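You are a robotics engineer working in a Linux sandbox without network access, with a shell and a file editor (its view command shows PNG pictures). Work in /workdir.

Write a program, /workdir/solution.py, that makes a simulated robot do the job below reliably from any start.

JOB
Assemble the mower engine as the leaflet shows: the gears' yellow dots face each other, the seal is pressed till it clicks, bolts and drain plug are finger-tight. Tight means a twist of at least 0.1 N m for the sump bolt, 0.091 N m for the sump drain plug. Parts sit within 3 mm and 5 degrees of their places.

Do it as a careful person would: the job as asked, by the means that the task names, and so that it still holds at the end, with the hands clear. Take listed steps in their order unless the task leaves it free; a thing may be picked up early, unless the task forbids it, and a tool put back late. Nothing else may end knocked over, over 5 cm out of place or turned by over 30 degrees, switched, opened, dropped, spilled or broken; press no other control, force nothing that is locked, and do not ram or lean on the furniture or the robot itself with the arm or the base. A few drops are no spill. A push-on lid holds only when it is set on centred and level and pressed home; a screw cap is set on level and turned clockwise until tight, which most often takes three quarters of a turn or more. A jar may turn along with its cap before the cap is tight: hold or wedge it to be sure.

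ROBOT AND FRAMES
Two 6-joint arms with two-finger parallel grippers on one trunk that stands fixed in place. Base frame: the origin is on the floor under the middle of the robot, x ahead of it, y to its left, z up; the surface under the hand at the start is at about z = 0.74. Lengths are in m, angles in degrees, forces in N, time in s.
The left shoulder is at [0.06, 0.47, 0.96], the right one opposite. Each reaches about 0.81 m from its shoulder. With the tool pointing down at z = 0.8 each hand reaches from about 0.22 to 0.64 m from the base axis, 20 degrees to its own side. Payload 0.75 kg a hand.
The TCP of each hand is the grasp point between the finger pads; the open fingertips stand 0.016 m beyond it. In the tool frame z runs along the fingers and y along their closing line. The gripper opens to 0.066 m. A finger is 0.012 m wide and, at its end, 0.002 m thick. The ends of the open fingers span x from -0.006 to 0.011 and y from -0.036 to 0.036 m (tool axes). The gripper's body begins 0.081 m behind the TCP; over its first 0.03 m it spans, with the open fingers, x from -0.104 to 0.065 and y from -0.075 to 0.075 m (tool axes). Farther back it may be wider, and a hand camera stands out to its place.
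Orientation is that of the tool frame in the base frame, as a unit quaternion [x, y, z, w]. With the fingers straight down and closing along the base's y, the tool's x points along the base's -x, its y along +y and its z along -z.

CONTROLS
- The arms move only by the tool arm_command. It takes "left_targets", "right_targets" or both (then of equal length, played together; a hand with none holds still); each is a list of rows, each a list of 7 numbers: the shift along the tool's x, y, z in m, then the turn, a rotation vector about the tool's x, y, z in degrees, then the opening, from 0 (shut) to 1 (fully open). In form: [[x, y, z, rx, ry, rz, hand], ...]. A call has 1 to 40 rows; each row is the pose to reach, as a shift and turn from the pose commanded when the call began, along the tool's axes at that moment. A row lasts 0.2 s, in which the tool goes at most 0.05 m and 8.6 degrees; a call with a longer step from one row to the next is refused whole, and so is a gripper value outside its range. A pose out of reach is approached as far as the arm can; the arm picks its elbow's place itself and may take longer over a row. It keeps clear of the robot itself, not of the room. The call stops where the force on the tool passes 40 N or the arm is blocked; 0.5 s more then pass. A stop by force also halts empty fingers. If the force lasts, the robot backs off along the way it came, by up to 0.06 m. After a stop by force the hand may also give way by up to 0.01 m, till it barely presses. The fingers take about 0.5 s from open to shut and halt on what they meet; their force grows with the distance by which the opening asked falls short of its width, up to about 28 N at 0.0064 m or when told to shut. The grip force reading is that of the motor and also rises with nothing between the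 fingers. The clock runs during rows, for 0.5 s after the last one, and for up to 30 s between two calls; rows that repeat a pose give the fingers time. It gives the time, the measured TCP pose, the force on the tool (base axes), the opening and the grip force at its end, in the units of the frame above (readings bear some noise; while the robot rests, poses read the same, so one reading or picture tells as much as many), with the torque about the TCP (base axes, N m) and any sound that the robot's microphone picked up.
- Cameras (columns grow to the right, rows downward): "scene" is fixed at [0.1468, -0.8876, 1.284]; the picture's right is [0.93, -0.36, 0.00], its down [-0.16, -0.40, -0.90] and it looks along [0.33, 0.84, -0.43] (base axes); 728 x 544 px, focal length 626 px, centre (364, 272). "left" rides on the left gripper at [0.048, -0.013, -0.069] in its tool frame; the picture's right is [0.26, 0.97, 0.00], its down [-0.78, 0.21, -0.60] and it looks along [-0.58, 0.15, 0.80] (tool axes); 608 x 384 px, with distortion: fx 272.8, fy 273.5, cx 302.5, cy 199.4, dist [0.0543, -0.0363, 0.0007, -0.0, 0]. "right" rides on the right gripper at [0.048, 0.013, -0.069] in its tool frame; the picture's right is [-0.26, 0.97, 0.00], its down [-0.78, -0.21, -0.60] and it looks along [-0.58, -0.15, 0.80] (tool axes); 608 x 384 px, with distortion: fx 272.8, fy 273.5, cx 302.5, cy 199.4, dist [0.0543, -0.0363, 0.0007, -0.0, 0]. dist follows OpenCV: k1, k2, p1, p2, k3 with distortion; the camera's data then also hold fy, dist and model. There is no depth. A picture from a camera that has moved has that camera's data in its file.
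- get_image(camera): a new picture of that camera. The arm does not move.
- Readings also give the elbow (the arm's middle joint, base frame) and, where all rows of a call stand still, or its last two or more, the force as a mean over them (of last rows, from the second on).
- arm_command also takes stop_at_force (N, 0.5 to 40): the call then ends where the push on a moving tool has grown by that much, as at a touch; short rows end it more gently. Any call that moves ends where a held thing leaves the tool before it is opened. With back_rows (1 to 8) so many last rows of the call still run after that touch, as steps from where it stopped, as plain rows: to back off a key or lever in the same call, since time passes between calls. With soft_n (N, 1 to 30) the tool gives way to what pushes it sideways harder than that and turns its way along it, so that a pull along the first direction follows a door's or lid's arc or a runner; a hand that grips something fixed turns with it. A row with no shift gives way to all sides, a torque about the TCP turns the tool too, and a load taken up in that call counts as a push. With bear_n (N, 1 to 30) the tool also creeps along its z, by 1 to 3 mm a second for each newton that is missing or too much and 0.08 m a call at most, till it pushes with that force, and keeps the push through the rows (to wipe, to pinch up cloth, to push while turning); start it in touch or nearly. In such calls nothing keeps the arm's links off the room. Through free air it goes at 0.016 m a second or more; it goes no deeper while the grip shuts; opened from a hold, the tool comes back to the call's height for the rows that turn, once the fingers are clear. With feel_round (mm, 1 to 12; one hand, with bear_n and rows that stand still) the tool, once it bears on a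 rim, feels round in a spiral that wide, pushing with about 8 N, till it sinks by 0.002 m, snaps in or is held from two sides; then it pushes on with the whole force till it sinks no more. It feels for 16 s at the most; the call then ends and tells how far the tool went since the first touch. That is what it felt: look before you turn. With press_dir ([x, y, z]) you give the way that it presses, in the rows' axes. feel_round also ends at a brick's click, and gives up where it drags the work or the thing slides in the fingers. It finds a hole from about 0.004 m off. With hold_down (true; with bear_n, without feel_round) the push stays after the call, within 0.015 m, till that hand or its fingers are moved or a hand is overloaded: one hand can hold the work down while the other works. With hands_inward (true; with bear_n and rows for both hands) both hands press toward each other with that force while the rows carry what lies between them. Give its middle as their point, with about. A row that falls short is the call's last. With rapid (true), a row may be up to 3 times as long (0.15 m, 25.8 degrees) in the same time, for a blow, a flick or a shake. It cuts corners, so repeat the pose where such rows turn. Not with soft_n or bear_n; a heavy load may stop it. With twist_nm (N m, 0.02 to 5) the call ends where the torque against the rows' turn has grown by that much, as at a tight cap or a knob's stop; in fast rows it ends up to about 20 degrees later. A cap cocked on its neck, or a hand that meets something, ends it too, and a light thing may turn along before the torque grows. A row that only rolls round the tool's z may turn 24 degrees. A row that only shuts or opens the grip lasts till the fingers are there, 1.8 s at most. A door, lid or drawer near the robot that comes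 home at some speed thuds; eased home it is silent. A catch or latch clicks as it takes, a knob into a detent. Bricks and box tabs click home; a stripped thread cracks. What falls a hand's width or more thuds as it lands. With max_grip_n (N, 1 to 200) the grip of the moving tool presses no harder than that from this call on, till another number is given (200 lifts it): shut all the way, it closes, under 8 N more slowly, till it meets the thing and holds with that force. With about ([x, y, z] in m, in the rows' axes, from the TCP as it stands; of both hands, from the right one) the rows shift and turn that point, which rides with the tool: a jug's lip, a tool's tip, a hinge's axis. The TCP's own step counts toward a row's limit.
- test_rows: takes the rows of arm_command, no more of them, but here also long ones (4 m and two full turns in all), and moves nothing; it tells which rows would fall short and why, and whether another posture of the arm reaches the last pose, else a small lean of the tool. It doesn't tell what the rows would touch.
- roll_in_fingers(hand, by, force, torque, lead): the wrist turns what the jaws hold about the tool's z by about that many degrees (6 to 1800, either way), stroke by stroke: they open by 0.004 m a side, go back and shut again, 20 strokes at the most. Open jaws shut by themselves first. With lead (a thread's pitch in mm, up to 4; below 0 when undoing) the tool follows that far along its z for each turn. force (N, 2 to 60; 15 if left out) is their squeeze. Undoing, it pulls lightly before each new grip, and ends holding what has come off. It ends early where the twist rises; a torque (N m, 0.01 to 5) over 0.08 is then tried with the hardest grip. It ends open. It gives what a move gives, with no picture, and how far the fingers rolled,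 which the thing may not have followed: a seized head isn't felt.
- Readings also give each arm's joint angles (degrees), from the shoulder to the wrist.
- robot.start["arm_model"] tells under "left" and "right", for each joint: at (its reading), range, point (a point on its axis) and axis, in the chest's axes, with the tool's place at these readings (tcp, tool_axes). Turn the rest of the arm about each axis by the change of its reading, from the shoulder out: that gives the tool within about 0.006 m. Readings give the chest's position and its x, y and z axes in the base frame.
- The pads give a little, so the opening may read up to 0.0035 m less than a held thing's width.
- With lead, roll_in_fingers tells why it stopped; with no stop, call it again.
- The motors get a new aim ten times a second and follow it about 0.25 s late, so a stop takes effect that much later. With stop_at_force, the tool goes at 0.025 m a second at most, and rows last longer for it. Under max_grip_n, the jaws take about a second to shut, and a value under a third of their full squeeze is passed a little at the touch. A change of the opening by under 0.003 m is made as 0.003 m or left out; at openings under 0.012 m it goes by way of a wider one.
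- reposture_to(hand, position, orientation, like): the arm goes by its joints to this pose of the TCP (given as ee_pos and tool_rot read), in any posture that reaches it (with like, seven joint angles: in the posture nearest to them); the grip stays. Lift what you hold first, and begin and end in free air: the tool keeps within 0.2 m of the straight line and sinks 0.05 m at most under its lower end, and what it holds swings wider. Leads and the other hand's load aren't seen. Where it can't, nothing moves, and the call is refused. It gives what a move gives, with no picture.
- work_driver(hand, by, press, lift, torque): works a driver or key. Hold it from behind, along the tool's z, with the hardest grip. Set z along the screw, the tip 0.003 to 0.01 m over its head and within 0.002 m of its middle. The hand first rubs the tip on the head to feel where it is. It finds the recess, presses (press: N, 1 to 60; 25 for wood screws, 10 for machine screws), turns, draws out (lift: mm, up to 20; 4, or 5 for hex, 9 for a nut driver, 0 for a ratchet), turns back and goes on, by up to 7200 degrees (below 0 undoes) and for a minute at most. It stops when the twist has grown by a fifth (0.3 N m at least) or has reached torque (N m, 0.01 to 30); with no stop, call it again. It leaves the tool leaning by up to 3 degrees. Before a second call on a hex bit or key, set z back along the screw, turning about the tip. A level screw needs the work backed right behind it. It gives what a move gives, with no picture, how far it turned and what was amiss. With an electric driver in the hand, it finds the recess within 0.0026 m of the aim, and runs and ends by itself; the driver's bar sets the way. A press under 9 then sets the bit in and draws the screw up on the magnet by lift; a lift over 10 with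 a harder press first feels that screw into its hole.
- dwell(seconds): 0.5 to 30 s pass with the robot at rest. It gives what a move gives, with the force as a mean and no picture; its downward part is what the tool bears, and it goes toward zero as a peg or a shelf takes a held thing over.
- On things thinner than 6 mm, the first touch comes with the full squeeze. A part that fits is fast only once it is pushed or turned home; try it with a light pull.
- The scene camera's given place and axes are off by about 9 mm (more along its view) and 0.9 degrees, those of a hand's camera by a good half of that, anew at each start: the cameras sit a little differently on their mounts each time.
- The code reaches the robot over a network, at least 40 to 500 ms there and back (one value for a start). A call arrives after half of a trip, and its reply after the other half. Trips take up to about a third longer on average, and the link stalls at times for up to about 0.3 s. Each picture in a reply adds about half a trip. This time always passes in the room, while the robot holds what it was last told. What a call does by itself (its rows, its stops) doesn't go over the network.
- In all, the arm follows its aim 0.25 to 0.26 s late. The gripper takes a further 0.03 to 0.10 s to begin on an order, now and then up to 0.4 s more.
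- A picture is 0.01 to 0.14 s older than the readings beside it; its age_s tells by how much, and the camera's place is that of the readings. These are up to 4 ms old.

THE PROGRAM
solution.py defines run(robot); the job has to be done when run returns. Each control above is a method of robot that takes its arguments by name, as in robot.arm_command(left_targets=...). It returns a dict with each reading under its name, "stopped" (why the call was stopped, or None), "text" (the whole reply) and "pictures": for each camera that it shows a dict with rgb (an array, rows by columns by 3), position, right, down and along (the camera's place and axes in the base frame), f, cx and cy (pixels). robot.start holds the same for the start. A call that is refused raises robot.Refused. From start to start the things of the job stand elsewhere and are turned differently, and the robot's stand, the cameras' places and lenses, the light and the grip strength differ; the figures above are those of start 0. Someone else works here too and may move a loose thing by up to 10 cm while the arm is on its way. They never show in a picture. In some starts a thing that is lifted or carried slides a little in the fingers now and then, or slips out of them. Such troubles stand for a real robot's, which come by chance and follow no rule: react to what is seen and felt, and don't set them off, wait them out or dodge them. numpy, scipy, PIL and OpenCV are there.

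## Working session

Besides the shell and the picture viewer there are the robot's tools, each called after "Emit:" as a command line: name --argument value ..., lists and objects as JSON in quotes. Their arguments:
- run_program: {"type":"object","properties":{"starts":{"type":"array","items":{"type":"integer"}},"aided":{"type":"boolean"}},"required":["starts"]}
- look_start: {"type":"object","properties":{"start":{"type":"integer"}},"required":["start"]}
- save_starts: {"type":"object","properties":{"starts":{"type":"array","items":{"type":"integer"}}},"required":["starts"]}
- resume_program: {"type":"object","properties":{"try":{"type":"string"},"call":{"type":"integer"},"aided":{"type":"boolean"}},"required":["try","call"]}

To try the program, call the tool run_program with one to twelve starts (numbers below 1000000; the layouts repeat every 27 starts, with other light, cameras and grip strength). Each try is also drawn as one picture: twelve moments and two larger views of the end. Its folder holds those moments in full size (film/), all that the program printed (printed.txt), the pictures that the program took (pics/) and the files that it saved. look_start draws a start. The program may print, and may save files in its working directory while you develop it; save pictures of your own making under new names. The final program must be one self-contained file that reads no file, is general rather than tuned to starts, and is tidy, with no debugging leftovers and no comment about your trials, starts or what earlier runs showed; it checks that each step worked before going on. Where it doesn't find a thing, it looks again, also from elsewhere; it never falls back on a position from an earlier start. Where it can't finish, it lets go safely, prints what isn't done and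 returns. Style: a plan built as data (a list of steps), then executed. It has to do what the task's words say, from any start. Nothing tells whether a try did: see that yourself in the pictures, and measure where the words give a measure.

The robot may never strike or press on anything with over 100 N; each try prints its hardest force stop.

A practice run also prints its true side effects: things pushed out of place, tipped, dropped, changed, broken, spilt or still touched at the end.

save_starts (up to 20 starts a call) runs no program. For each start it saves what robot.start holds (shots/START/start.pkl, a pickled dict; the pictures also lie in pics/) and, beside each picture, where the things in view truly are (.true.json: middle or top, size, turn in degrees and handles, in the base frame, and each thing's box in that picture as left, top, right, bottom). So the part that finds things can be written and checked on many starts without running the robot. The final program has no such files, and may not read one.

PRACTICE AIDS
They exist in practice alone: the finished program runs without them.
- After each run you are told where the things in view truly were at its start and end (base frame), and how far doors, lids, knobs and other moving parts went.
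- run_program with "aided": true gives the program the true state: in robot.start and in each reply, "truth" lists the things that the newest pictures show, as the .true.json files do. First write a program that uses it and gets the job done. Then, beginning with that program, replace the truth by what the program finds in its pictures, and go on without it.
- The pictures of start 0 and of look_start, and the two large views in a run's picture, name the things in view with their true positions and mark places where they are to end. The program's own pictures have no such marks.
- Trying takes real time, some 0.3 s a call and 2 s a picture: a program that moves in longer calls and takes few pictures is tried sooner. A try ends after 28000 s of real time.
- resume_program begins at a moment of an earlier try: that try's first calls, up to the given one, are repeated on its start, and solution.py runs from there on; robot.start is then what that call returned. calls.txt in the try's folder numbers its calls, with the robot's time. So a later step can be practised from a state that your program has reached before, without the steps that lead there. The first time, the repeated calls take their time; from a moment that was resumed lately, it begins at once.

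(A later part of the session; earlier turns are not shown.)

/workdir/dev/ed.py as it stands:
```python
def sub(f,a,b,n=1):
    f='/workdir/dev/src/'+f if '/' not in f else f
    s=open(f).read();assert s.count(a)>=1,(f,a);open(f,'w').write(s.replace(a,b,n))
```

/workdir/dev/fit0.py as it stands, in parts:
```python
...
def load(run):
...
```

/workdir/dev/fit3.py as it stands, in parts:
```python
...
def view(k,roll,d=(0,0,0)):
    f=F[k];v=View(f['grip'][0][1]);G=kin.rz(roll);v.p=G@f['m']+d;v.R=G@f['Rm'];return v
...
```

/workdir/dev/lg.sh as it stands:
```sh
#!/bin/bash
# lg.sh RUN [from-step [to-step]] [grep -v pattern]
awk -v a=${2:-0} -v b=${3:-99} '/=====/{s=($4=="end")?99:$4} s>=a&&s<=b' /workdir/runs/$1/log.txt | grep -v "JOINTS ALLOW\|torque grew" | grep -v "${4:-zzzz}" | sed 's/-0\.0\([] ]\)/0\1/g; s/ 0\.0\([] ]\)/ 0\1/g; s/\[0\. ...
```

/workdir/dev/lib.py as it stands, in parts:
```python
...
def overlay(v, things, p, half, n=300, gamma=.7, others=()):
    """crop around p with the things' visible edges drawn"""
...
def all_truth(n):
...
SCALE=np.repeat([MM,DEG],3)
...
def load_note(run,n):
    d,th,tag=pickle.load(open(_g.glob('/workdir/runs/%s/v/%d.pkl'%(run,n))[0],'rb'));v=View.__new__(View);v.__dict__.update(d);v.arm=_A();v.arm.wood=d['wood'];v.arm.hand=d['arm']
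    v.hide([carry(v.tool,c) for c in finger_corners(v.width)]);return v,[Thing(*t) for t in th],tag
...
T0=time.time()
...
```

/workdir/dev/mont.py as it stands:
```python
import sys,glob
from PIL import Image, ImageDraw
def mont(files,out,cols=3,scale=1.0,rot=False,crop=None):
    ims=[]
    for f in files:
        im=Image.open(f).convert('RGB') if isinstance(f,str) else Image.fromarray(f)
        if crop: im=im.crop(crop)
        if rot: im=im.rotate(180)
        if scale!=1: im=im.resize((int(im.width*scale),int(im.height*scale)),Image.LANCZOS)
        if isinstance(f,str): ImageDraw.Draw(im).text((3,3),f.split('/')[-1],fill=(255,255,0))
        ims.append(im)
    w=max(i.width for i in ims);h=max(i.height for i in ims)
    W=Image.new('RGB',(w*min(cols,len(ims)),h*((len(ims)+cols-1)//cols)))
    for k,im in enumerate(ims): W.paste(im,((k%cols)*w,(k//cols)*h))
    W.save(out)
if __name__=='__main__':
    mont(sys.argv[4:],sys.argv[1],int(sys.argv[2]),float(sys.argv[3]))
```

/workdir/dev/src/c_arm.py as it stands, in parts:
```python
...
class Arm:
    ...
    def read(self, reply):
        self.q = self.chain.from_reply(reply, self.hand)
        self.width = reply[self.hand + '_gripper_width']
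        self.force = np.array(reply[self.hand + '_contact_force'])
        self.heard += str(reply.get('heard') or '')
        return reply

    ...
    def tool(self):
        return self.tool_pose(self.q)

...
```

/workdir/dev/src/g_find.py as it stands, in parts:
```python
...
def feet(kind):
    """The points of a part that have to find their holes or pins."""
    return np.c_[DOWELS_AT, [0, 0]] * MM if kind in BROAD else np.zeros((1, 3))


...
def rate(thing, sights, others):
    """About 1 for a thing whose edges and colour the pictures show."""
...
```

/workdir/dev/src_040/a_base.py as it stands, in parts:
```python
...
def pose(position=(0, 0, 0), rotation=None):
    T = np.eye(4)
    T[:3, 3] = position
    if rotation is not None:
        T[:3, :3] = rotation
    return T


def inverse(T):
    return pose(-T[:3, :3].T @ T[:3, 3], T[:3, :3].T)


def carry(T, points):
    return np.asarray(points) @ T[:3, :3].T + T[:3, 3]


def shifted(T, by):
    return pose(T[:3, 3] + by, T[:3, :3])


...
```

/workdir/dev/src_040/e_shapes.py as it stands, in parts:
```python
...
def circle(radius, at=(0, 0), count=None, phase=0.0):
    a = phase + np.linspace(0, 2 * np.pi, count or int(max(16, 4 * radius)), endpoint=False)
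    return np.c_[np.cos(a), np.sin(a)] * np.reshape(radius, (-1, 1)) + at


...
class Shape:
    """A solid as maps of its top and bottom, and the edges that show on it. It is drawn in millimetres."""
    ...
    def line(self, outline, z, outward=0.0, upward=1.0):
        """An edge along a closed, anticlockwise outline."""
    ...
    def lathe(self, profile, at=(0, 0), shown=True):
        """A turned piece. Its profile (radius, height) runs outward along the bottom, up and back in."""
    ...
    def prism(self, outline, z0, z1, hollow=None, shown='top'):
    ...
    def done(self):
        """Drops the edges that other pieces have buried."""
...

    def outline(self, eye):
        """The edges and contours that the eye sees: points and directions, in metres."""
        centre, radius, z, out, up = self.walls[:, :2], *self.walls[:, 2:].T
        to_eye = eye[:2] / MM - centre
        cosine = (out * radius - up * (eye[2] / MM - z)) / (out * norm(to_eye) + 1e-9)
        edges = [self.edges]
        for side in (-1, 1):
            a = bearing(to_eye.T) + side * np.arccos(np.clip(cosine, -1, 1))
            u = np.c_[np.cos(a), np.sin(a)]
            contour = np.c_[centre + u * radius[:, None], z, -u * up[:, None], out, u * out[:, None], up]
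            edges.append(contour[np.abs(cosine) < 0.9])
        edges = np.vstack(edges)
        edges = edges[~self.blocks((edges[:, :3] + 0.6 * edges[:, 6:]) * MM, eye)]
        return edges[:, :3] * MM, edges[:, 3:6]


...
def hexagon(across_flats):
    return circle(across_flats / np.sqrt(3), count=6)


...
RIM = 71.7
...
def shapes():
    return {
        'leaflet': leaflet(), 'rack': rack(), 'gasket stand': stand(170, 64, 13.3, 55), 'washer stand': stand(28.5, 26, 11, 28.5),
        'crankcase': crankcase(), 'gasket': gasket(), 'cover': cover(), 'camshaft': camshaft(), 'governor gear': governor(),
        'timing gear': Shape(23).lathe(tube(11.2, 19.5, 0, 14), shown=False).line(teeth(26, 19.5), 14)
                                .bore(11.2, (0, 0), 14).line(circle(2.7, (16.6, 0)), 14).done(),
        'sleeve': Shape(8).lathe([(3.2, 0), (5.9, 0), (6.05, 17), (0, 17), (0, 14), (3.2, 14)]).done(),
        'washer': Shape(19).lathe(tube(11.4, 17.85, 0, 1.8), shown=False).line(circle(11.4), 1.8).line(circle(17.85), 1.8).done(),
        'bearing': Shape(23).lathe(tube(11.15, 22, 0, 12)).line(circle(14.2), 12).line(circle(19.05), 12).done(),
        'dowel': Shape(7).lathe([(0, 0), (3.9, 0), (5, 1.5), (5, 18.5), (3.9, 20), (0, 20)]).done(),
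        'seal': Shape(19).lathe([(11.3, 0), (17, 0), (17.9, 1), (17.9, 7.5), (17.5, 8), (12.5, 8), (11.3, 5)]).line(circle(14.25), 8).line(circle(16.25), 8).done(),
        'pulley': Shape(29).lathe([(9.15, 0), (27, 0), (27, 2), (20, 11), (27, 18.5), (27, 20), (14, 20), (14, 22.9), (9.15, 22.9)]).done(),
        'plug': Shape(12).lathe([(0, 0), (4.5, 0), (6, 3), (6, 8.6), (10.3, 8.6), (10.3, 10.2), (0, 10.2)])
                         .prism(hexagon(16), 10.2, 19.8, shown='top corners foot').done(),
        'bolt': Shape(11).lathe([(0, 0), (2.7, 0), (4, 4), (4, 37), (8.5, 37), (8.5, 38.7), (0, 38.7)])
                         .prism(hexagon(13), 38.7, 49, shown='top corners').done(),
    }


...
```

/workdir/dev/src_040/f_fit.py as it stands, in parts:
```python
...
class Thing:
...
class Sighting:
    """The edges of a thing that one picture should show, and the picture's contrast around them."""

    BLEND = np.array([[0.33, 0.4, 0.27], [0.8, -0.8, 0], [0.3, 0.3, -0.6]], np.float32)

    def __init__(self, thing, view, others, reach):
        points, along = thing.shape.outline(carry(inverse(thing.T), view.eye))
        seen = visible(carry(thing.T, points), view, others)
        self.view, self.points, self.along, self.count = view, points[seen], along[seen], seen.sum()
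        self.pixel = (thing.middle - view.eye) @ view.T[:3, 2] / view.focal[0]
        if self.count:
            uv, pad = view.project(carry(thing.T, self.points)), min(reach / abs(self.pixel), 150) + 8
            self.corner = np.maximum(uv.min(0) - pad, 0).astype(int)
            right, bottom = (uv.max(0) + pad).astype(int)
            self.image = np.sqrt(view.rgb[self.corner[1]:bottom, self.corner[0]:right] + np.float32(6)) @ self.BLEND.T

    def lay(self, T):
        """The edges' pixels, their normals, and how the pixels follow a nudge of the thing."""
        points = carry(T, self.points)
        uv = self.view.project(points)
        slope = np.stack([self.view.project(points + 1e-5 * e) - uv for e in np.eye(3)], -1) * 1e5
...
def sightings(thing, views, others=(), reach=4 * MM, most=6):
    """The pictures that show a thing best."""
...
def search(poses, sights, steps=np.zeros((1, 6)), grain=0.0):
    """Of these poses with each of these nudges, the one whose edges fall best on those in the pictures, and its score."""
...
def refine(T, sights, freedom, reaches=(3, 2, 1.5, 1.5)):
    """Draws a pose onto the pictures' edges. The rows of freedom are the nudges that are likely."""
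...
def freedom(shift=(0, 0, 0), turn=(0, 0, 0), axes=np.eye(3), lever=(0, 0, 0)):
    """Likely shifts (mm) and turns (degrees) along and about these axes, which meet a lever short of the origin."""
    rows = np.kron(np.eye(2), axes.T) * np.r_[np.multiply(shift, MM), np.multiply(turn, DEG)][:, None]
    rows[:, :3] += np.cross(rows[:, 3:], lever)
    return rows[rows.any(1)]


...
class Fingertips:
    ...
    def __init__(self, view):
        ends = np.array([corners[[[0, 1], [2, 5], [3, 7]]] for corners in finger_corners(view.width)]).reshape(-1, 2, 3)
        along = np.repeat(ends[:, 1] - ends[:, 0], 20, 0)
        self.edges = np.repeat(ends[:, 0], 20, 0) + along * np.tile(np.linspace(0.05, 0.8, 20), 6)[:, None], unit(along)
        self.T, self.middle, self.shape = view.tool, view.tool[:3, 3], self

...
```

```bash
cd /workdir; for s in 3 6 4; do echo "-- $s"; W=130 dev/lg.sh 041_start$s 6 7 "recognise\|at grip\|measure\|slid\|shut\|stand\|=====\|pick" | awk '/bear/{last=$0;next} {if(last){print last;last=""};print}'; done
```

```text
-- 3
371 down [-2.2 0.9 -0.3 0.1 0.2 0]
396 over mouth [-0.3 0.2 -2.2 0 0.2 0.2]
397 dipped -1.47 [-0.6 0.6 0 -0.1 0 -0.1] [-3.8 2.3 6.5]
402 bear 14 [0.2 -1.3 -1.5 -0.4 -0.1 0.2] [3.7 -3.9 15.8]
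402 seated 0.05 [-0.3 1.5 0 0.4 0.1 -0.2] [3.7 -3.9 15.8]
406 gauge dowel [0 -0.6 3.1 0 0.0 100.2] 3.14 1.03 #60
408 gauge dowel [-0.1 -0.4 2.6 0 0 100.2] 2.60 1.01 #61
419 bear 26 [0.4 0.5 4.3 0 0.1 0.2] [-3.2 2.8 31.8]
419 pressed [0.4 0.5 1.3 0 0.1 0.2] [-3.2 2.8 31.8]
422 gauge dowel [-0.5 0 1.4 0 0.0 100.2] 1.44 1.18 #62
422 true dowel z 1.0 yaw 8.00 tilt 0 engine -64.8
439 over mouth [-0.2 -0.6 -3.1 -0.4 0.1 -0.1]
440 dipped -1.18 [0.6 0 0 0 -0.4 -0.2] [-6.2 -5.2 7.1]
443 bear 14 [-0.6 0.1 -2.5 -0.1 0 0.3] [5.5 6.3 16.4]
444 seated 1.01 [0.4 -0.1 0 -0.3 0.4 -0.3] [5.5 6.3 16.4]
448 gauge dowel [0.2 0.1 1.5 0 0 45.2] 1.47 1.22 #68
462 bear 26 [1.0 -0.3 4.0 0 -0.3 0.1] [1.8 2.3 34.4]
462 pressed [1.0 -0.3 1.0 0 -0.3 0.1] [1.8 2.3 34.4]
465 gauge dowel [0.6 -0.2 0.1 0.1 0 45.2] 0.08 1.06 #69
465 true dowel z 1.0 yaw 172.00 tilt 3 engine -64.8
-- 6
345 down [-0.4 -2.2 -1.7 -0.4 0.4 -0.1]
372 over mouth [-0.6 1.2 -3.1 0.2 0.4 0.2]
373 dipped -2.91 [0.1 -0.1 0 -0.1 0 0.1] [0.6 -0.6 5.8]
374 bear 8 [0 -0.3 -0.2 -0.1 -0.1 -0.1] [2.1 -2.4 7.9]
376 seated 1.33 [-0.6 0.7 0 0 0.3 0.1] [0.4 -0.4 10.8]
380 gauge dowel [0.1 -0.5 2.7 0 0.0 -0.1] 2.69 1.14 #62
383 gauge dowel [-0.4 -0.6 4.1 0 0 -0.1] 4.08 1.05 #63
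396 bear 26 [0.6 0.5 5.1 0 0.1 -0.2] [0 -0.4 34.2]
396 pressed [0.6 0.5 2.1 0 0.1 -0.2] [0 -0.4 34.2]
399 gauge dowel [-0.1 -0.6 0.8 0 0 -0.1] 0.80 1.11 #64
399 true dowel z 1.1 yaw -9.00 tilt 0 engine -64.9
417 over mouth [-0.7 -0.8 -2.9 -0.3 0.2 0]
418 dipped -1.04 [-0.1 -1.2 0 0.0 -0.1 -0.1] [-4.3 -4.6 8.5]
423 bear 8 [-0.8 0.3 -0.7 0.1 0.2 0] [0.6 1.1 10.0]
423 seated 0.78 [0.9 -0.3 0 -0.1 -0.2 0] [0.6 1.1 10.0]
427 gauge dowel [-0.2 -0.4 2.8 0 0 0] 2.82 1.23 #70
431 gauge dowel [-0.6 -0.7 4.2 0 -0.1 0] 4.19 1.09 #71
450 bear 26 [0.5 1.2 4.1 -0.1 -0.2 0.3] [3.6 5.1 39.0]
450 pressed [0.5 1.2 1.1 -0.1 -0.2 0.3] [3.6 5.1 39.0]
453 gauge dowel [-0.2 -0.4 2.5 0 0 0.0] 2.51 1.19 #72
457 gauge dowel [0 -0.1 1.3 0 0.0 0] 1.26 1.10 #73
457 true dowel z 1.1 yaw 175.00 tilt 0 engine -64.9
-- 4
213 over mouth [-1.1 -1.1 -3.8 -0.6 0.8 0.3]
214 dipped 0.23 [-1.1 -0.2 0 -0.4 0.6 0.4] [-6.7 -8.3 7.4]
218 bear 14 [-1.7 0.7 -3.3 -0.5 0.2 0.4] [2.9 3.0 12.6]
219 seated 0.87 [1.0 -0.7 0 1.1 0.3 -0.3] [2.9 3.0 12.6]
223 gauge dowel [-0.5 0.3 6.7 0 0 140.4] 6.70 1.05 #45
234 bear 26 [3.6 -1.5 4.3 0.2 -0.1 -0.2] [3.4 3.3 34.7]
234 pressed [3.6 -1.5 1.3 0.2 -0.1 -0.2] [3.4 3.3 34.7]
237 gauge dowel [0.3 -0.7 3.1 0.1 0 140.4] 3.09 1.07 #46
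241 gauge dowel [0.6 -0.4 1.9 0.1 -0.1 140.4] 1.89 1.05 #47
241 true dowel z 1.0 yaw -74.00 tilt 4 engine -64.8
255 over mouth [-0.8 -1.0 -3.0 0 0.1 0]
256 dipped 0.10 [-1.2 -1.1 0 0.3 0 0] [-4.7 -4.2 11.1]
258 bear 14 [-2.1 -1.3 -1.8 -0.7 0.6 0.1] [3.0 1.1 11.3]
259 seated 1.24 [1.8 2.4 0 0.4 -0.5 -0.1] [3.0 1.1 11.3]
263 gauge dowel [-0.1 -0.7 0.1 0 0 49.9] 0.12 0.87 #53
286 bear 26 [3.2 1.5 5.9 0.6 -0.4 -0.3] [5.6 3.5 25.4]
286 pressed [3.2 1.5 2.9 0.6 -0.4 -0.3] [5.6 3.5 25.4]
289 gauge dowel [0.4 -0.3 -0.3 0 0 49.9] -0.31 1.11 #54
289 true dowel z 2.0 yaw 60.00 tilt 5 engine -64.8
```

```bash
cd /workdir; W=120 dev/lg.sh 041_start3 10 12 "recognise\|at grip\|stand\|stroke\|bear" | head -64; cat dev/show.py
```

```text
616 ===== 10 bolt real 1385 cpu 36
616 pick bolt right 7.63 H(39.7,0,0) 34.90
625 shut 11.90 33.30 [0.5 0 0.2 -13.8 -0.1 -11.6]
627 measure bolt [0.6 0.2 0.7 -0.4 0.6 -0.1] 1.23 11.90 #89
629 slid? 1.08 1.10 [-0.4 0 0.8 0 -3.3 0]
629 measure bolt [-0.2 -0.1 0.4 -0.4 -0.5 -0.1] 1.08 11.90 #90
636 over mouth [-0.2 -0.7 -2.4 -0.4 -0.2 0.2]
637 dipped -8.46 [0.1 1.3 0 0.5 -0.7 0.1] [-1.7 -3.8 0.2]
638 measure bolt [-1.1 -0.1 1.6 0.1 -1.3 0] 1.09 11.90 #91
639 seated 0.39 [0 -0.3 0 0.0 0.1 0] [-0.3 1.6 1.6]
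643 gauge bolt [0.5 0.1 6.0 0 0 65.6] 6.02 1.01 #92
702 gauge bolt [0.1 0.6 -1.0 0 0 64.3] -1.05 0.90 #93
702 true bolt z -0.5 yaw -156.00 tilt 0 engine -64.8
702 ===== 11 bolt real 1605 cpu 40
702 pick bolt right 7.63 H(39.7,0,0) 33.88
713 shut 11.90 33.10 [0.3 0 -0.7 13.8 0.3 11.5]
715 measure bolt [-0.6 0 0.1 0.3 0 0.2] 1.12 11.90 #96
717 slid? 0.80 0.92 [2.1 -0.5 1.7 0.5 9.9 0.4]
717 measure bolt [2.1 -0.5 1.7 0.5 9.9 0.4] 0.92 11.90 #97
720 measure bolt [-0.1 0.3 -0.3 -0.4 0.2 -0.1] 1.13 11.90 #98
724 down [0.6 1.9 0.7 0 0.1 0.1]
728 pick bolt right 5.71 H(39.7,0,0) 42.45
737 shut 11.90 32.90 [-1.3 0 0.3 11.5 -0.8 13.9]
739 measure bolt [0.4 0.2 0.6 -0.2 -0.6 0] 1.08 11.90 #102
741 slid? 0.84 0.96 [1.6 -0.1 1.6 0 0.7 0.1]
741 measure bolt [1.6 -0.1 1.6 0 0.7 0.1] 0.96 11.90 #103
744 over mouth [-0.2 -0.8 -2.6 0 0.2 -0.2]
745 dipped -8.20 [1.2 1.2 0 0.7 -0.4 -0.2] [-2.9 -3.4 0.3]
746 measure bolt [-1.3 0 1.2 -0.3 -1.5 -0.1] 1.00 11.90 #104
747 seated 0.26 [-0.3 1.2 0 0.2 0 -0.3] [-0.6 -1.4 1.1]
751 gauge bolt [0.1 0.2 6.9 -0.1 0 -1.2] 6.87 1.02 #105
899 gauge bolt [0 -0.4 0.4 0 0 40.0] 0.36 0.97 #106
899 true bolt z -0.5 yaw 138.00 tilt 0 engine -64.8
899 ===== 12 bolt real 2054 cpu 44
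899 pick bolt right 7.96 H(39.7,0,0) 34.08
908 shut 11.90 33.00 [-0.5 0 0.4 4.6 0.1 3.9]
910 measure bolt [0 0.7 -0.8 -0.7 1.0 0] 1.17 11.90 #109
912 slid? 0.76 0.93 [-5.4 -0.6 8.9 0.8 -7.1 0.3]
912 measure bolt [-5.4 -0.6 8.9 0.8 -7.1 0.3] 0.93 11.90 #110
914 measure bolt [0.1 -0.2 -0.1 0.1 0.2 0.1] 0.94 11.90 #111
919 over mouth [-0.6 0.1 -2.7 -0.3 0.1 0.2]
920 dipped -0.38 [-0.6 -0.2 0 -0.4 0 0.2] [1.0 1.2 5.4]
921 measure bolt [0 -0.1 -0.1 0 0 0.1] 0.95 11.90 #112
933 over mouth [-0.3 -0.3 -2.5 -0.5 0.1 0]
934 dipped -0.59 [-0.5 -0.3 0 -0.7 -0.2 0.2] [-5.9 -5.1 6.0]
935 measure bolt [0 -0.1 0 -0.1 -0.1 0.1] 0.98 11.90 #113
946 over mouth [-0.4 0.3 -2.6 -0.1 0.6 -1.1]
947 dipped -0.65 [-1.2 1.1 0 -0.1 0.4 -0.8] [-6.4 -6.8 6.0]
948 measure bolt [0.1 -0.1 -0.1 -0.1 0.2 0] 0.96 11.90 #114
953 over mouth [-0.4 -0.4 -2.1 -0.3 0.1 -0.4]
954 dipped -0.31 [-1.3 -0.5 0 -0.2 -0.2 -0.1] [-2.4 -3.2 5.3]
955 measure bolt [0.6 0 -0.5 -0.1 0.8 0] 0.99 11.90 #115
960 over mouth [-0.5 -0.4 -2.2 0.1 0.1 -1.1]
961 dipped -0.51 [-0.2 0.2 0 0.1 0 -1.0] [-2.1 -2.2 3.9]
962 measure bolt [0.2 0 -0.4 0 0.4 -0.1] 0.98 11.90 #116
970 over mouth [-0.5 0 -3.3 -0.4 0.1 0.1]
971 dipped -0.19 [-2.1 0.5 0 -0.5 -0.1 0.4] [-0.7 -0.9 5.9]
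972 measure bolt [0 -0.1 0 0.0 -0.2 -0.1] 0.99 11.90 #117
976 over mouth [-0.8 -0.4 -3.6 -0.6 -0.1 0.3]
977 dipped -0.35 [-1.9 -2.0 0 -0.7 -0.2 0.6] [-0.9 -2.4 5.5]
978 measure bolt [0 0 -0.1 -0.1 -0.1 -0.1] 0.98 11.90 #118
985 over mouth [0.1 -0.1 -2.9 -0.6 0.1 0.1]
986 dipped -0.45 [1.0 0.9 0 -0.7 -0.4 0.4] [-6.4 -7.3 6.0]
987 measure bolt [-0.1 0 0.0 0 0 -0.1] 0.99 11.90 #119
"""show.py RUN n n n ... [-w half_mm] [-raw] -> v/a.png"""
from lib import *
a=sys.argv[1:];raw='-raw' in a;full='-full' in a;half=None
if '-w' in a: i=a.index('-w');half=float(a[i+1])*MM;del a[i:i+2]
a=[x for x in a if x[0]!='-'];ims=[]
for x in a[1:]:
    run,n=x.split(':') if ':' in x else (a[0],x)
    v,th,tag=load_note(run+'*' if '_' not in run else run,int(n))
    if full or not th: im=(255*(v.rgb/255)**.7).astype(np.uint8)
    else: im=overlay(v,[] if raw else th,th[0].middle,half or min(th[0].radius*1.5+6*MM,.09),330)
    im=np.ascontiguousarray(im);cv2.putText(im,'%s %s'%(n,tag),(3,12),0,.45,(255,255,0));ims.append(im)
mont(ims,'/workdir/v/a.png',2 if full else 4)
```

```bash
cd /workdir/dev; export OMP_NUM_THREADS=1; python show.py 041_start3 109 110 111 112 -w 32; cp ../v/a.png ../v/b.png; python show.py 041_start3 109 110 111 112 -w 32 -raw; python -c "
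import cv2,numpy as np
a,b=cv2.imread('../v/a.png'),cv2.imread('../v/b.png');cv2.imwrite('../v/a.png',np.vstack([a,b]))"
```

```text
(no output)
```

View /workdir/v/a.png

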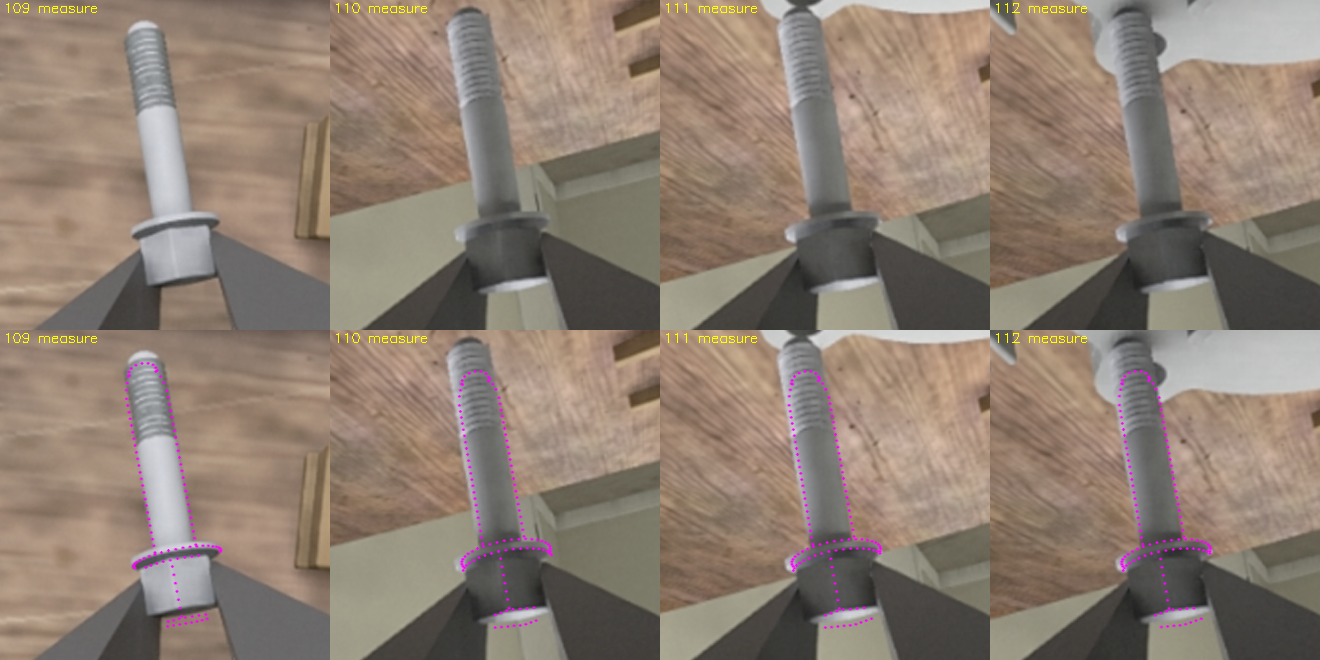

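```bash
cd /workdir/dev; export OMP_NUM_THREADS=1; python - <<'E'
from lib import *
for n in (0,3,9):
    for e in all_truth(n):
        if e['name'] in('sump bolt','dowel pin','sump drain plug'): print(n,e['name'],e['centre'],e['size'],e.get('yaw'),e.get('tilt'))
ims=[]
for n in (89,96,102,109):
    v,th,tag=load_note('041_start3',n)
    ims.append(overlay(v,[],th[0].middle,.03,440))
mont(ims,'/workdir/v/a.png',4)
E
```

```text
0 dowel pin [0.307, -0.367, 0.75] [0.01, 0.01, 0.02] 51.0 0
0 dowel pin [0.368, -0.218, 0.75] [0.01, 0.01, 0.02] 77.0 0
0 sump drain plug [0.39, -0.393, 0.75] [0.021, 0.021, 0.02] 127.0 0
0 sump bolt [0.679, -0.244, 0.746] [0.017, 0.017, 0.049] -24.0 82
0 sump bolt [0.322, -0.012, 0.746] [0.017, 0.017, 0.049] -134.0 82
0 sump bolt [0.65, -0.324, 0.747] [0.017, 0.017, 0.049] 106.0 82
3 dowel pin [0.559, -0.444, 0.75] [0.01, 0.01, 0.02] 126.0 0
3 dowel pin [0.401, -0.267, 0.75] [0.01, 0.01, 0.02] -92.0 0
3 sump drain plug [0.337, -0.234, 0.75] [0.021, 0.021, 0.02] 18.0 0
3 sump bolt [0.427, -0.329, 0.746] [0.017, 0.017, 0.049] -43.0 82
3 sump bolt [0.452, 0.155, 0.746] [0.017, 0.017, 0.049] -86.0 82
3 sump bolt [0.357, -0.162, 0.747] [0.017, 0.017, 0.049] -169.0 82
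9 dowel pin [0.42, -0.173, 0.75] [0.01, 0.01, 0.02] -155.0 0
9 dowel pin [0.531, 0.019, 0.75] [0.01, 0.01, 0.02] 159.0 0
9 sump drain plug [0.373, -0.15, 0.75] [0.021, 0.021, 0.02] -161.0 0
9 sump bolt [0.555, 0.068, 0.747] [0.017, 0.017, 0.049] -37.0 82
9 sump bolt [0.567, -0.146, 0.747] [0.017, 0.017, 0.049] -119.0 82
9 sump bolt [0.267, -0.038, 0.747] [0.017, 0.017, 0.049] 171.0 82
```

View /workdir/v/a.png

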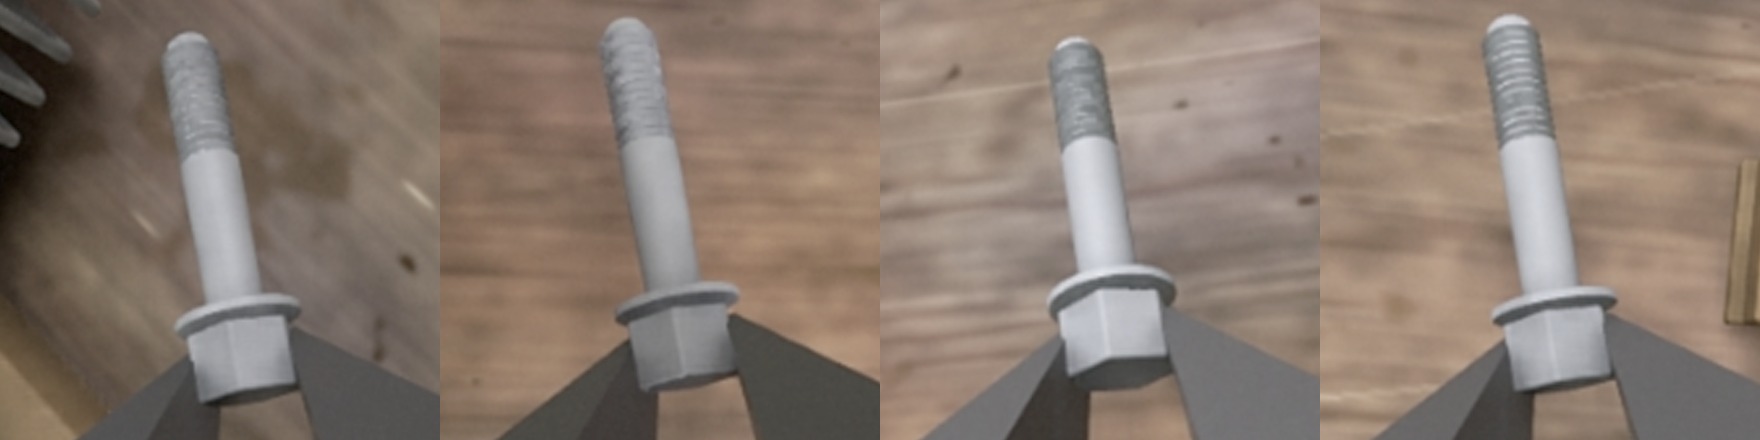

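```bash
cd /workdir/dev; export OMP_NUM_THREADS=1; cat > t_bolt.py <<'E'
from lib import *
def mk(p):
    zb,th,r0,zc,zt,L,rs=p
    return Shape(11).lathe([(0,0),(r0,0),(rs,zc),(rs,zb),(8.5,zb),(8.5,zb+th),(0,zb+th)]).line(circle(rs,count=60),zt,1,0).prism(hexagon(13),zb+th,L,shown='top corners').done()
VS=[load_note('041_start3',n) for n in (89,96,102,109)]
def total(p,show=False):
    SHAPES['bolt']=mk(p);sc=[];ims=[]
    for v,th,_ in VS:
        t=Thing('bolt',th[0].T);best=None
        for dz in (-2,-1,0):
            t.T=t.T if best is None else th[0].T
            T=th[0].T@pose([0,0,dz*MM])
            for k in range(2):
                t.T=T;S=sightings(t,[v],(),8*MM);T=refine(T,S,freedom((2,2,2),(3,3,3),T[:3,:3],-T[:3,2]*.04),(3,2,1.5,1.5))
            t.T=T;s=search([T],sightings(t,[v]))[1]
            if best is None or s>best[0]: best=s,T
        sc.append(best[0]);ims.append(overlay(v,[Thing('bolt',best[1])],th[0].middle,.03,440))
    if show: mont(ims,'/workdir/v/a.png',4)
    return np.mean(sc)
p=np.array([38,1.6,2.7,1.5,16,49,4.]);best=total(p)
for st in (1,.5,.25):
  for rep in range(2):
    for i in (0,1,2,3,4,6):
        for d in (st,-st):
            q=p.copy();q[i]+=d*(.3 if i in(1,6) else 1);s=total(q)
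            if s>best: p,best=q,s
  print(p,best)
total(p,True)
E
time python t_bolt.py
```

```text
[39.   1.9  3.7  3.5 16.  49.   3.7] 0.7838987630560607
[39.    1.75  4.2   4.5  16.   49.    3.85] 0.7920088320339385
[39.25  1.75  4.2   4.75 16.   49.    3.85] 0.7951819179188878
real	0m10.555s
user	0m10.828s
sys	0m0.128s
```

View /workdir/v/a.png

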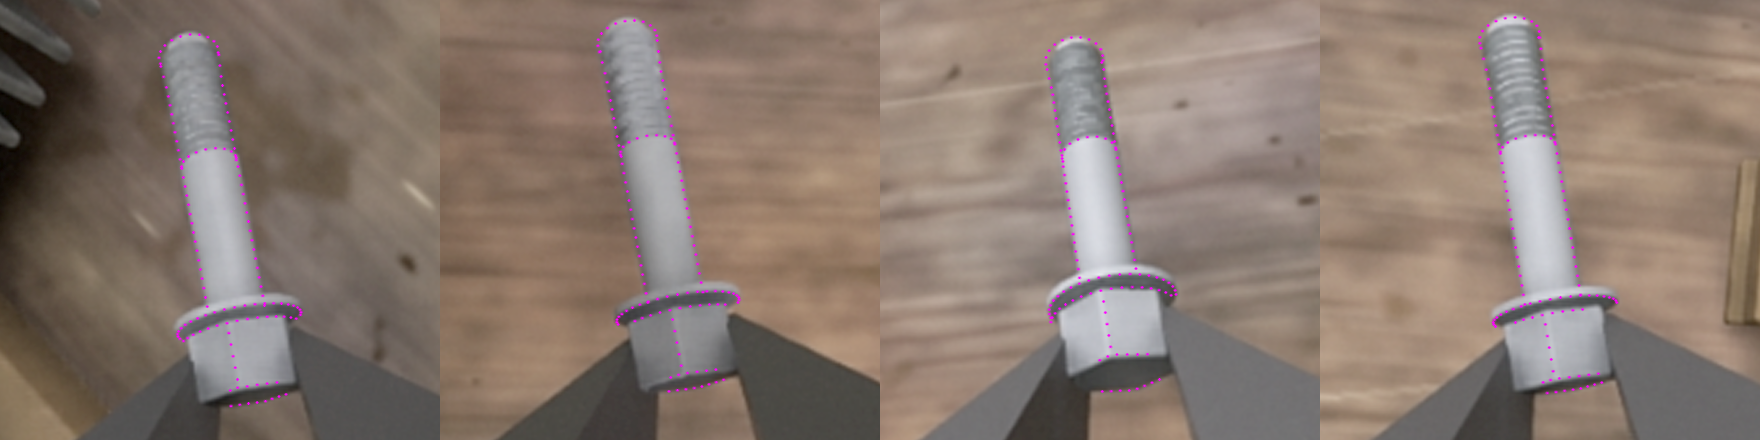

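```bash
cd /workdir/dev; export OMP_NUM_THREADS=1; python - <<'E'
from ed import sub
s=open('t_bolt.py').read()
s=s.replace("(rs,zc),(rs,zb)","(4.05,zc),(4.05,zt),(rs,zt+.1),(rs,zb)").replace(".line(circle(rs,count=60),zt,1,0)","").replace("[38,1.6,2.7,1.5,16,49,4.]","[38,1.5,2.7,2.5,17,49,3.8]").replace("for st in (1,.5,.25)","for st in (.3,.15)").replace("(0,1,2,3,4,6)","(0,1,3,4,6)")
open('t_bolt.py','w').write(s)
E
python t_bolt.py
```

```text
[38.    1.41  2.7   3.1  17.   49.    3.8 ] 0.764224688882498
[37.85  1.36  2.7   3.1  16.7  49.    3.75] 0.7717913313930304
```

View /workdir/v/a.png

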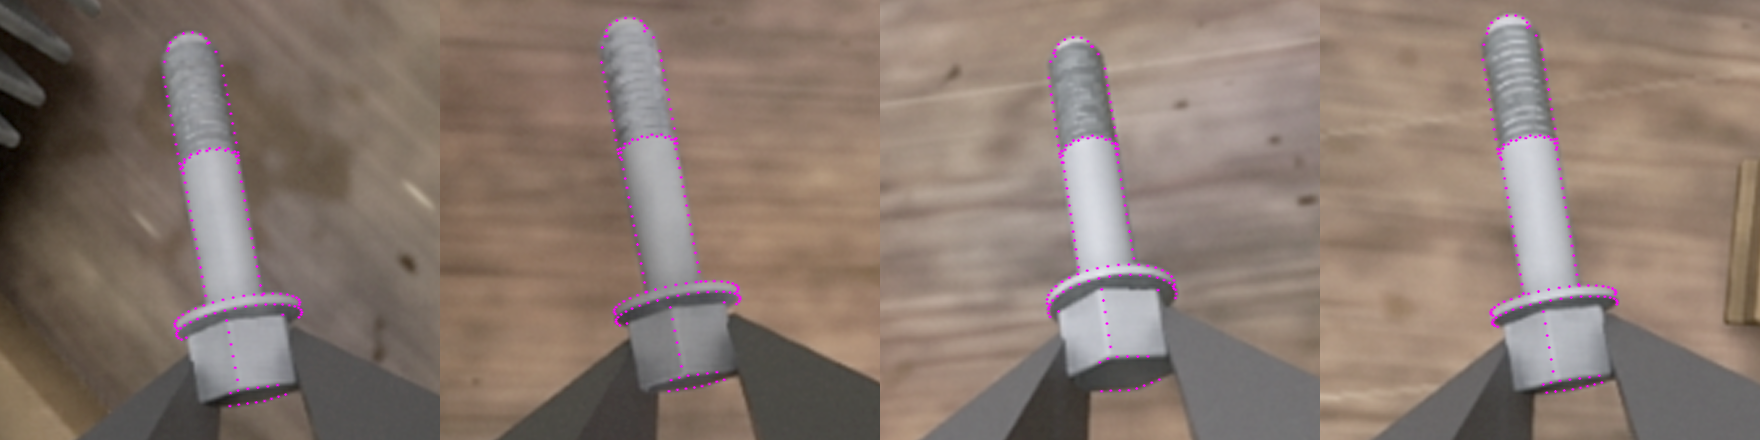

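```bash
cd /workdir/dev; ls; grep -n -i -A4 "degauss" *.py | head -30; cat ed.py
```

```text
__pycache__
ba0.py
build.py
cal_runs.py
cam.py
circ.py
cu.py
e1.py
e2.py
e3.py
e4.py
ed.py
fit0.py
fit1.py
fit2.py
fit3.py
kin.py
lg.sh
lib.py
mont.py
pick_survey.py
plot.py
show.py
showfull.py
showtip.py
sol.sh
src
src_040
src_v1
t_bolt.py
t_cal.py
t_cal2.py
t_chk.py
t_col.py
t_dim.py
t_dim2.py
t_drift.py
t_find.py
t_fix.py
t_foul.py
t_grip.py
t_reach.py
t_servo.py
t_spring.py
t_step.py
tr.py
x0.py
x_plug.py
x_servo.py
x_servo2.py
x_servo3.py
x_survey.py
t_servo.py:9:    E=np.array([(e['q']-e['aim'])/DEG for e in L if e['tag']=='degauss' and e['ip']==ip and e['per']==per and e['n']==n]);print('degauss',per,n,E.mean(0),E.std(0))
t_servo.py-10-  for n in (4,10,25):
t_servo.py-11-   for d in (1,-1):
t_servo.py-12-    E=np.array([(e['q']-e['aim'])/DEG for e in L if e['tag']=='ramp' and e['ip']==ip and e['n']==n and e['d']==d]);print('ramp',n,d,E.mean(0),E.std(0))
--
x_servo.py:24:        # degauss
x_servo.py-25-        for per,amp,n in ((2,1.8,16),(4,2.5,24),(4,2.5,40),(6,2,36)):
x_servo.py-26-            for rep in range(5):
x_servo.py-27-                d=rng.choice([-1,1],6); arm.swing(q0); arm.send([a0,a0+d*1.5*arm.PLAY]+[a0+d*3*arm.PLAY]*2+[a0+d*1.5*arm.PLAY,a0])
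x_servo.py-28-                t=np.arange(n); w=np.cos(2*np.pi*t/per)*amp*(1-t/(n-1))
x_servo.py:29:                arm.send([a0+x*arm.PLAY*rng.choice([1],6) for x in w]); log('degauss',ip=ip,per=per,n=n)
x_servo.py-30-        # slow ramps
x_servo.py-31-        for n in (4,10,25):
x_servo.py-32-            for rep in range(6):
x_servo.py-33-                d=np.array([1,1,1,1,1,1])*(1 if rep%2 else -1); off=rng.uniform(-1,1,6)*DEG
def sub(f,a,b,n=1):
    f='/workdir/dev/src/'+f if '/' not in f else f
    s=open(f).read();assert s.count(a)>=1,(f,a);open(f,'w').write(s.replace(a,b,n))
```

```bash
cd /workdir/dev; export OMP_NUM_THREADS=1; for s in 3 6 4; do echo "-- $s"; W=110 ./lg.sh 041_start$s 8 8 "at grip\|stand\|bear\|slid\|over mouth\|dipped\|File\|\^" | grep "#\|TROU\|AGAIN" | awk '{printf "%s %s %s| ", $2, $(NF-1), $NF}'; echo; done
```

```text
-- 3
recognise 1.00 #70| recognise 0.89 #71| measure 18.00 #72| measure 18.00 #73| measure 18.00 #74| measure 17.70 #75| measure 18.30 #76| measure 18.00 #77| gauge 0.94 #78| 
-- 6
recognise 0.96 #74| recognise 0.96 #75| measure 17.80 #76| measure 17.80 #77| measure 17.60 #78| measure 16.60 #79| measure 16.60 #80| measure 16.60 #81| gauge 0.69 #82| gauge 0.72 #83| gauge 0.69 #84| TROUBLE its place| TROUBLE be seen| TROUBLE be seen| TROUBLE be seen| TROUBLE be seen| 
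-- 4
recognise 1.00 #55| recognise 0.93 #56| measure 17.90 #57| measure 17.90 #58| measure 17.70 #59| measure 17.70 #60| measure 17.70 #61| gauge 0.81 #62| gauge 0.78 #63| gauge 0.77 #64| TROUBLE its place| TROUBLE be seen| TROUBLE be seen| TROUBLE be seen| TROUBLE be seen| 
```

```bash
cd /workdir/dev; export OMP_NUM_THREADS=1; python - <<'E'
from lib import *
ims=[]
for run,n in (('041_start3',73),('041_start6',82),('041_start4',62)):
    v,th,tag=load_note(run,n)
    ims.append(v.rgb.copy())
    s=np.sqrt(v.rgb+np.float32(6));g=s@np.float32([-.6,1,-.4])
    ims.append(cv2.cvtColor(np.clip(80+g*80,0,255).astype(np.uint8),cv2.COLOR_GRAY2RGB))
    print(np.percentile(g,[1,20,50,80,95,99]))
mont(ims,'/workdir/v/a.png',2)
E
```

```text
[-0.61 -0.19 -0.06  0.06  2.57  3.02]
[-0.55 -0.35 -0.09 -0.01  0.14  2.61]
[-0.44 -0.24  0.    0.15  0.26  2.36]
```

View /workdir/v/a.png

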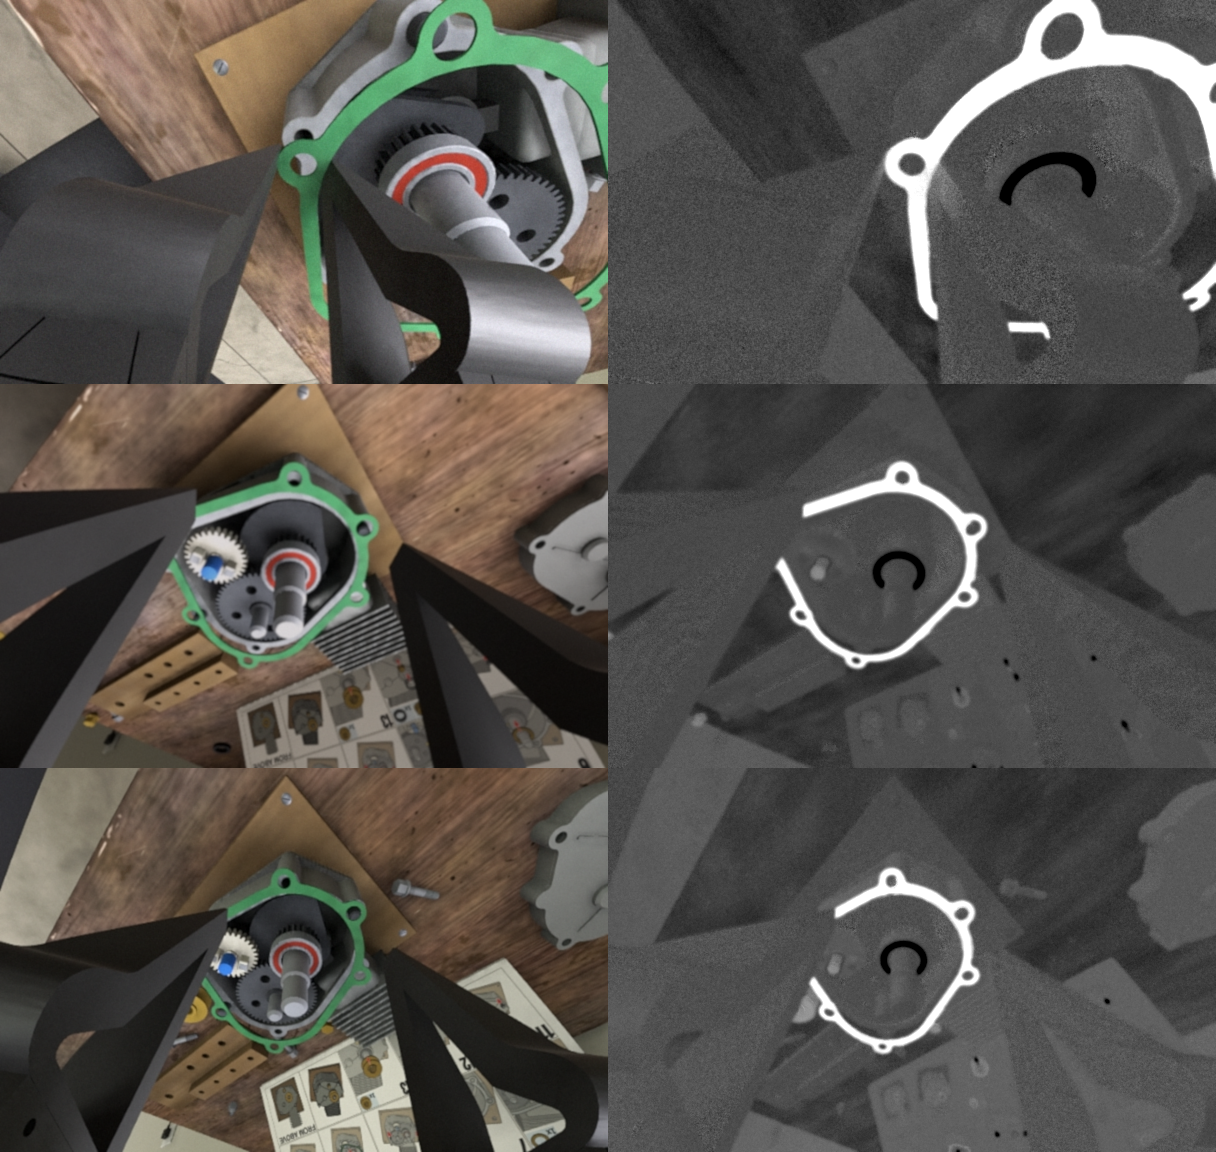

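```bash
cd /workdir/dev; export OMP_NUM_THREADS=1; python - <<'E'
from ed import sub
sub('e_shapes.py',"""[(0, 0), (2.7, 0), (4, 4), (4, 37), (8.5, 37), (8.5, 38.7), (0, 38.7)])
                         .prism(hexagon(13), 38.7, 49,""","""[(0, 0), (2.7, 0), (4.05, 3), (4.05, 16.8), (3.75, 16.9), (3.75, 37.9), (8.5, 37.9), (8.5, 39.3), (0, 39.3)])
                         .prism(hexagon(13), 39.3, 49,""")
sub('e_shapes.py',"""    def outline(self, eye):
        \"\"\"The edges and contours that the eye sees: points and directions, in metres.\"\"\"""","""    def silhouette(self, eye):
        \"\"\"The bounds of a flat shape as the eye sees them: its lower edges where its sides face that way.\"\"\"
        averted = ((eye / MM - self.edges[:, :3])[:, :2] * self.edges[:, 6:8]).sum(1) < 0
        return np.c_[self.edges[:, :2], self.edges[:, 2] * averted] * MM, self.edges[:, 3:6]

    def outline(self, eye):
        \"\"\"The edges and contours that the eye sees: points and directions, in metres.\"\"\"""")
sub('f_fit.py',"""    \"\"\"The edges of a thing that one picture should show, and the picture's contrast around them.\"\"\"

    BLEND = np.array([[0.33, 0.4, 0.27], [0.8, -0.8, 0], [0.3, 0.3, -0.6]], np.float32)

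    def __init__(self, thing, view, others, reach):
        points, along = thing.shape.outline(carry(inverse(thing.T), view.eye))
""","""    \"\"\"The edges of a thing that one picture should show, and the picture's contrast around them.

    The gasket has the same edges as the rim that it lies on, so only its colour counts.
    \"\"\"

    BLEND = np.array([[0.33, 0.4, 0.27], [0.8, -0.8, 0], [0.3, 0.3, -0.6]], np.float32)
    GREENNESS = np.array([[-0.6, 1, -0.4]] * 3, np.float32) * 0.7

    def __init__(self, thing, view, others, reach):
        trace, blend = (thing.shape.silhouette, self.GREENNESS) if thing.kind == 'gasket' else (thing.shape.outline, self.BLEND)
        points, along = trace(carry(inverse(thing.T), view.eye))
""".replace('trace','edges'))
sub('f_fit.py',"np.float32(6)) @ self.BLEND.T","np.float32(6)) @ blend.T")
sub('f_fit.py',"self.T, self.middle, self.shape = view.tool, view.tool[:3, 3], self","self.kind, self.T, self.middle, self.shape = 'fingers', view.tool, view.tool[:3, 3], self")
E
cat > t_gas.py <<'E'
from lib import *
ims=[]
for run,n in (('041_start3',70),('041_start3',73),('041_start3',78),('041_start6',82),('041_start4',62),('041_start4',59)):
    v,th,tag=load_note(run,n);D=pickle.load(open('/workdir/runs/%s/s8.pkl'%run,'rb'));O=[Thing(k,T) for k,T,m in D['things'] if k!='gasket']
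    eng=[t for t in O if t.kind=='crankcase'][0];seat=eng.T@pose([0,0,RIM*MM]);t=th[0];T0=t.T
    if tag=='gauge': t.T=shifted(seat,UP*.004)
    S=sightings(t,[v],O,20*MM)
    t.T=refine(t.T,S,freedom((5,5,5),(4,4,3),lever=t.T[:3,3]-t.middle),(12,8,5,3,2,1.5,1.5))
    S=sightings(t,[v],O);sc=rate(t,S,O)
    print(run,n,tag,'%.2f'%sc,np.round(t.parts,2),gap(T0,t.T)/SCALE,(carry(inverse(seat)@t.T,feet('gasket'))-feet('gasket')).ravel()/MM)
    ims.append(overlay(v,[t],t.middle,.1,440,others=O))
mont(ims,'/workdir/v/a.png',3)
E
python t_gas.py
```

```text
041_start3 70 recognise 1.00 [0.83 0.89] [ 0.02 -0.1   0.1  -0.1   0.07 -0.08] [-75.58 291.74 -58.05 -59.66 291.44 -58.16]
041_start3 73 measure 0.86 [0.72 0.84] [ 0.04 -0.13  0.88 -0.39 -0.39 -0.03] [-0.44  0.36 24.31 -0.7   0.38 25.7 ]
041_start3 78 gauge 0.98 [0.81 0.93] [-0.24 -0.38  0.21  0.12 -0.18 -0.03] [-0.28 -1.32 -0.26 -1.02 -1.27 -0.53]
041_start6 82 gauge 0.65 [0.54 0.79] [ 1.03  1.66  0.08 -9.35 -2.06 -0.34] [ 2.09  2.03  0.11 -0.28  2.85 14.37]
041_start4 62 gauge 0.98 [0.81 0.89] [-3.19  0.68 12.83 -1.02 -8.71  0.26] [-2.92  0.33  9.9  -3.03  0.34 11.32]
041_start4 59 measure 0.60 [0.5  0.71] [-0.2  -0.94  2.28  0.74 -3.17 -0.54] [-1.75  0.34  5.38 -3.98  0.58  0.57]
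```

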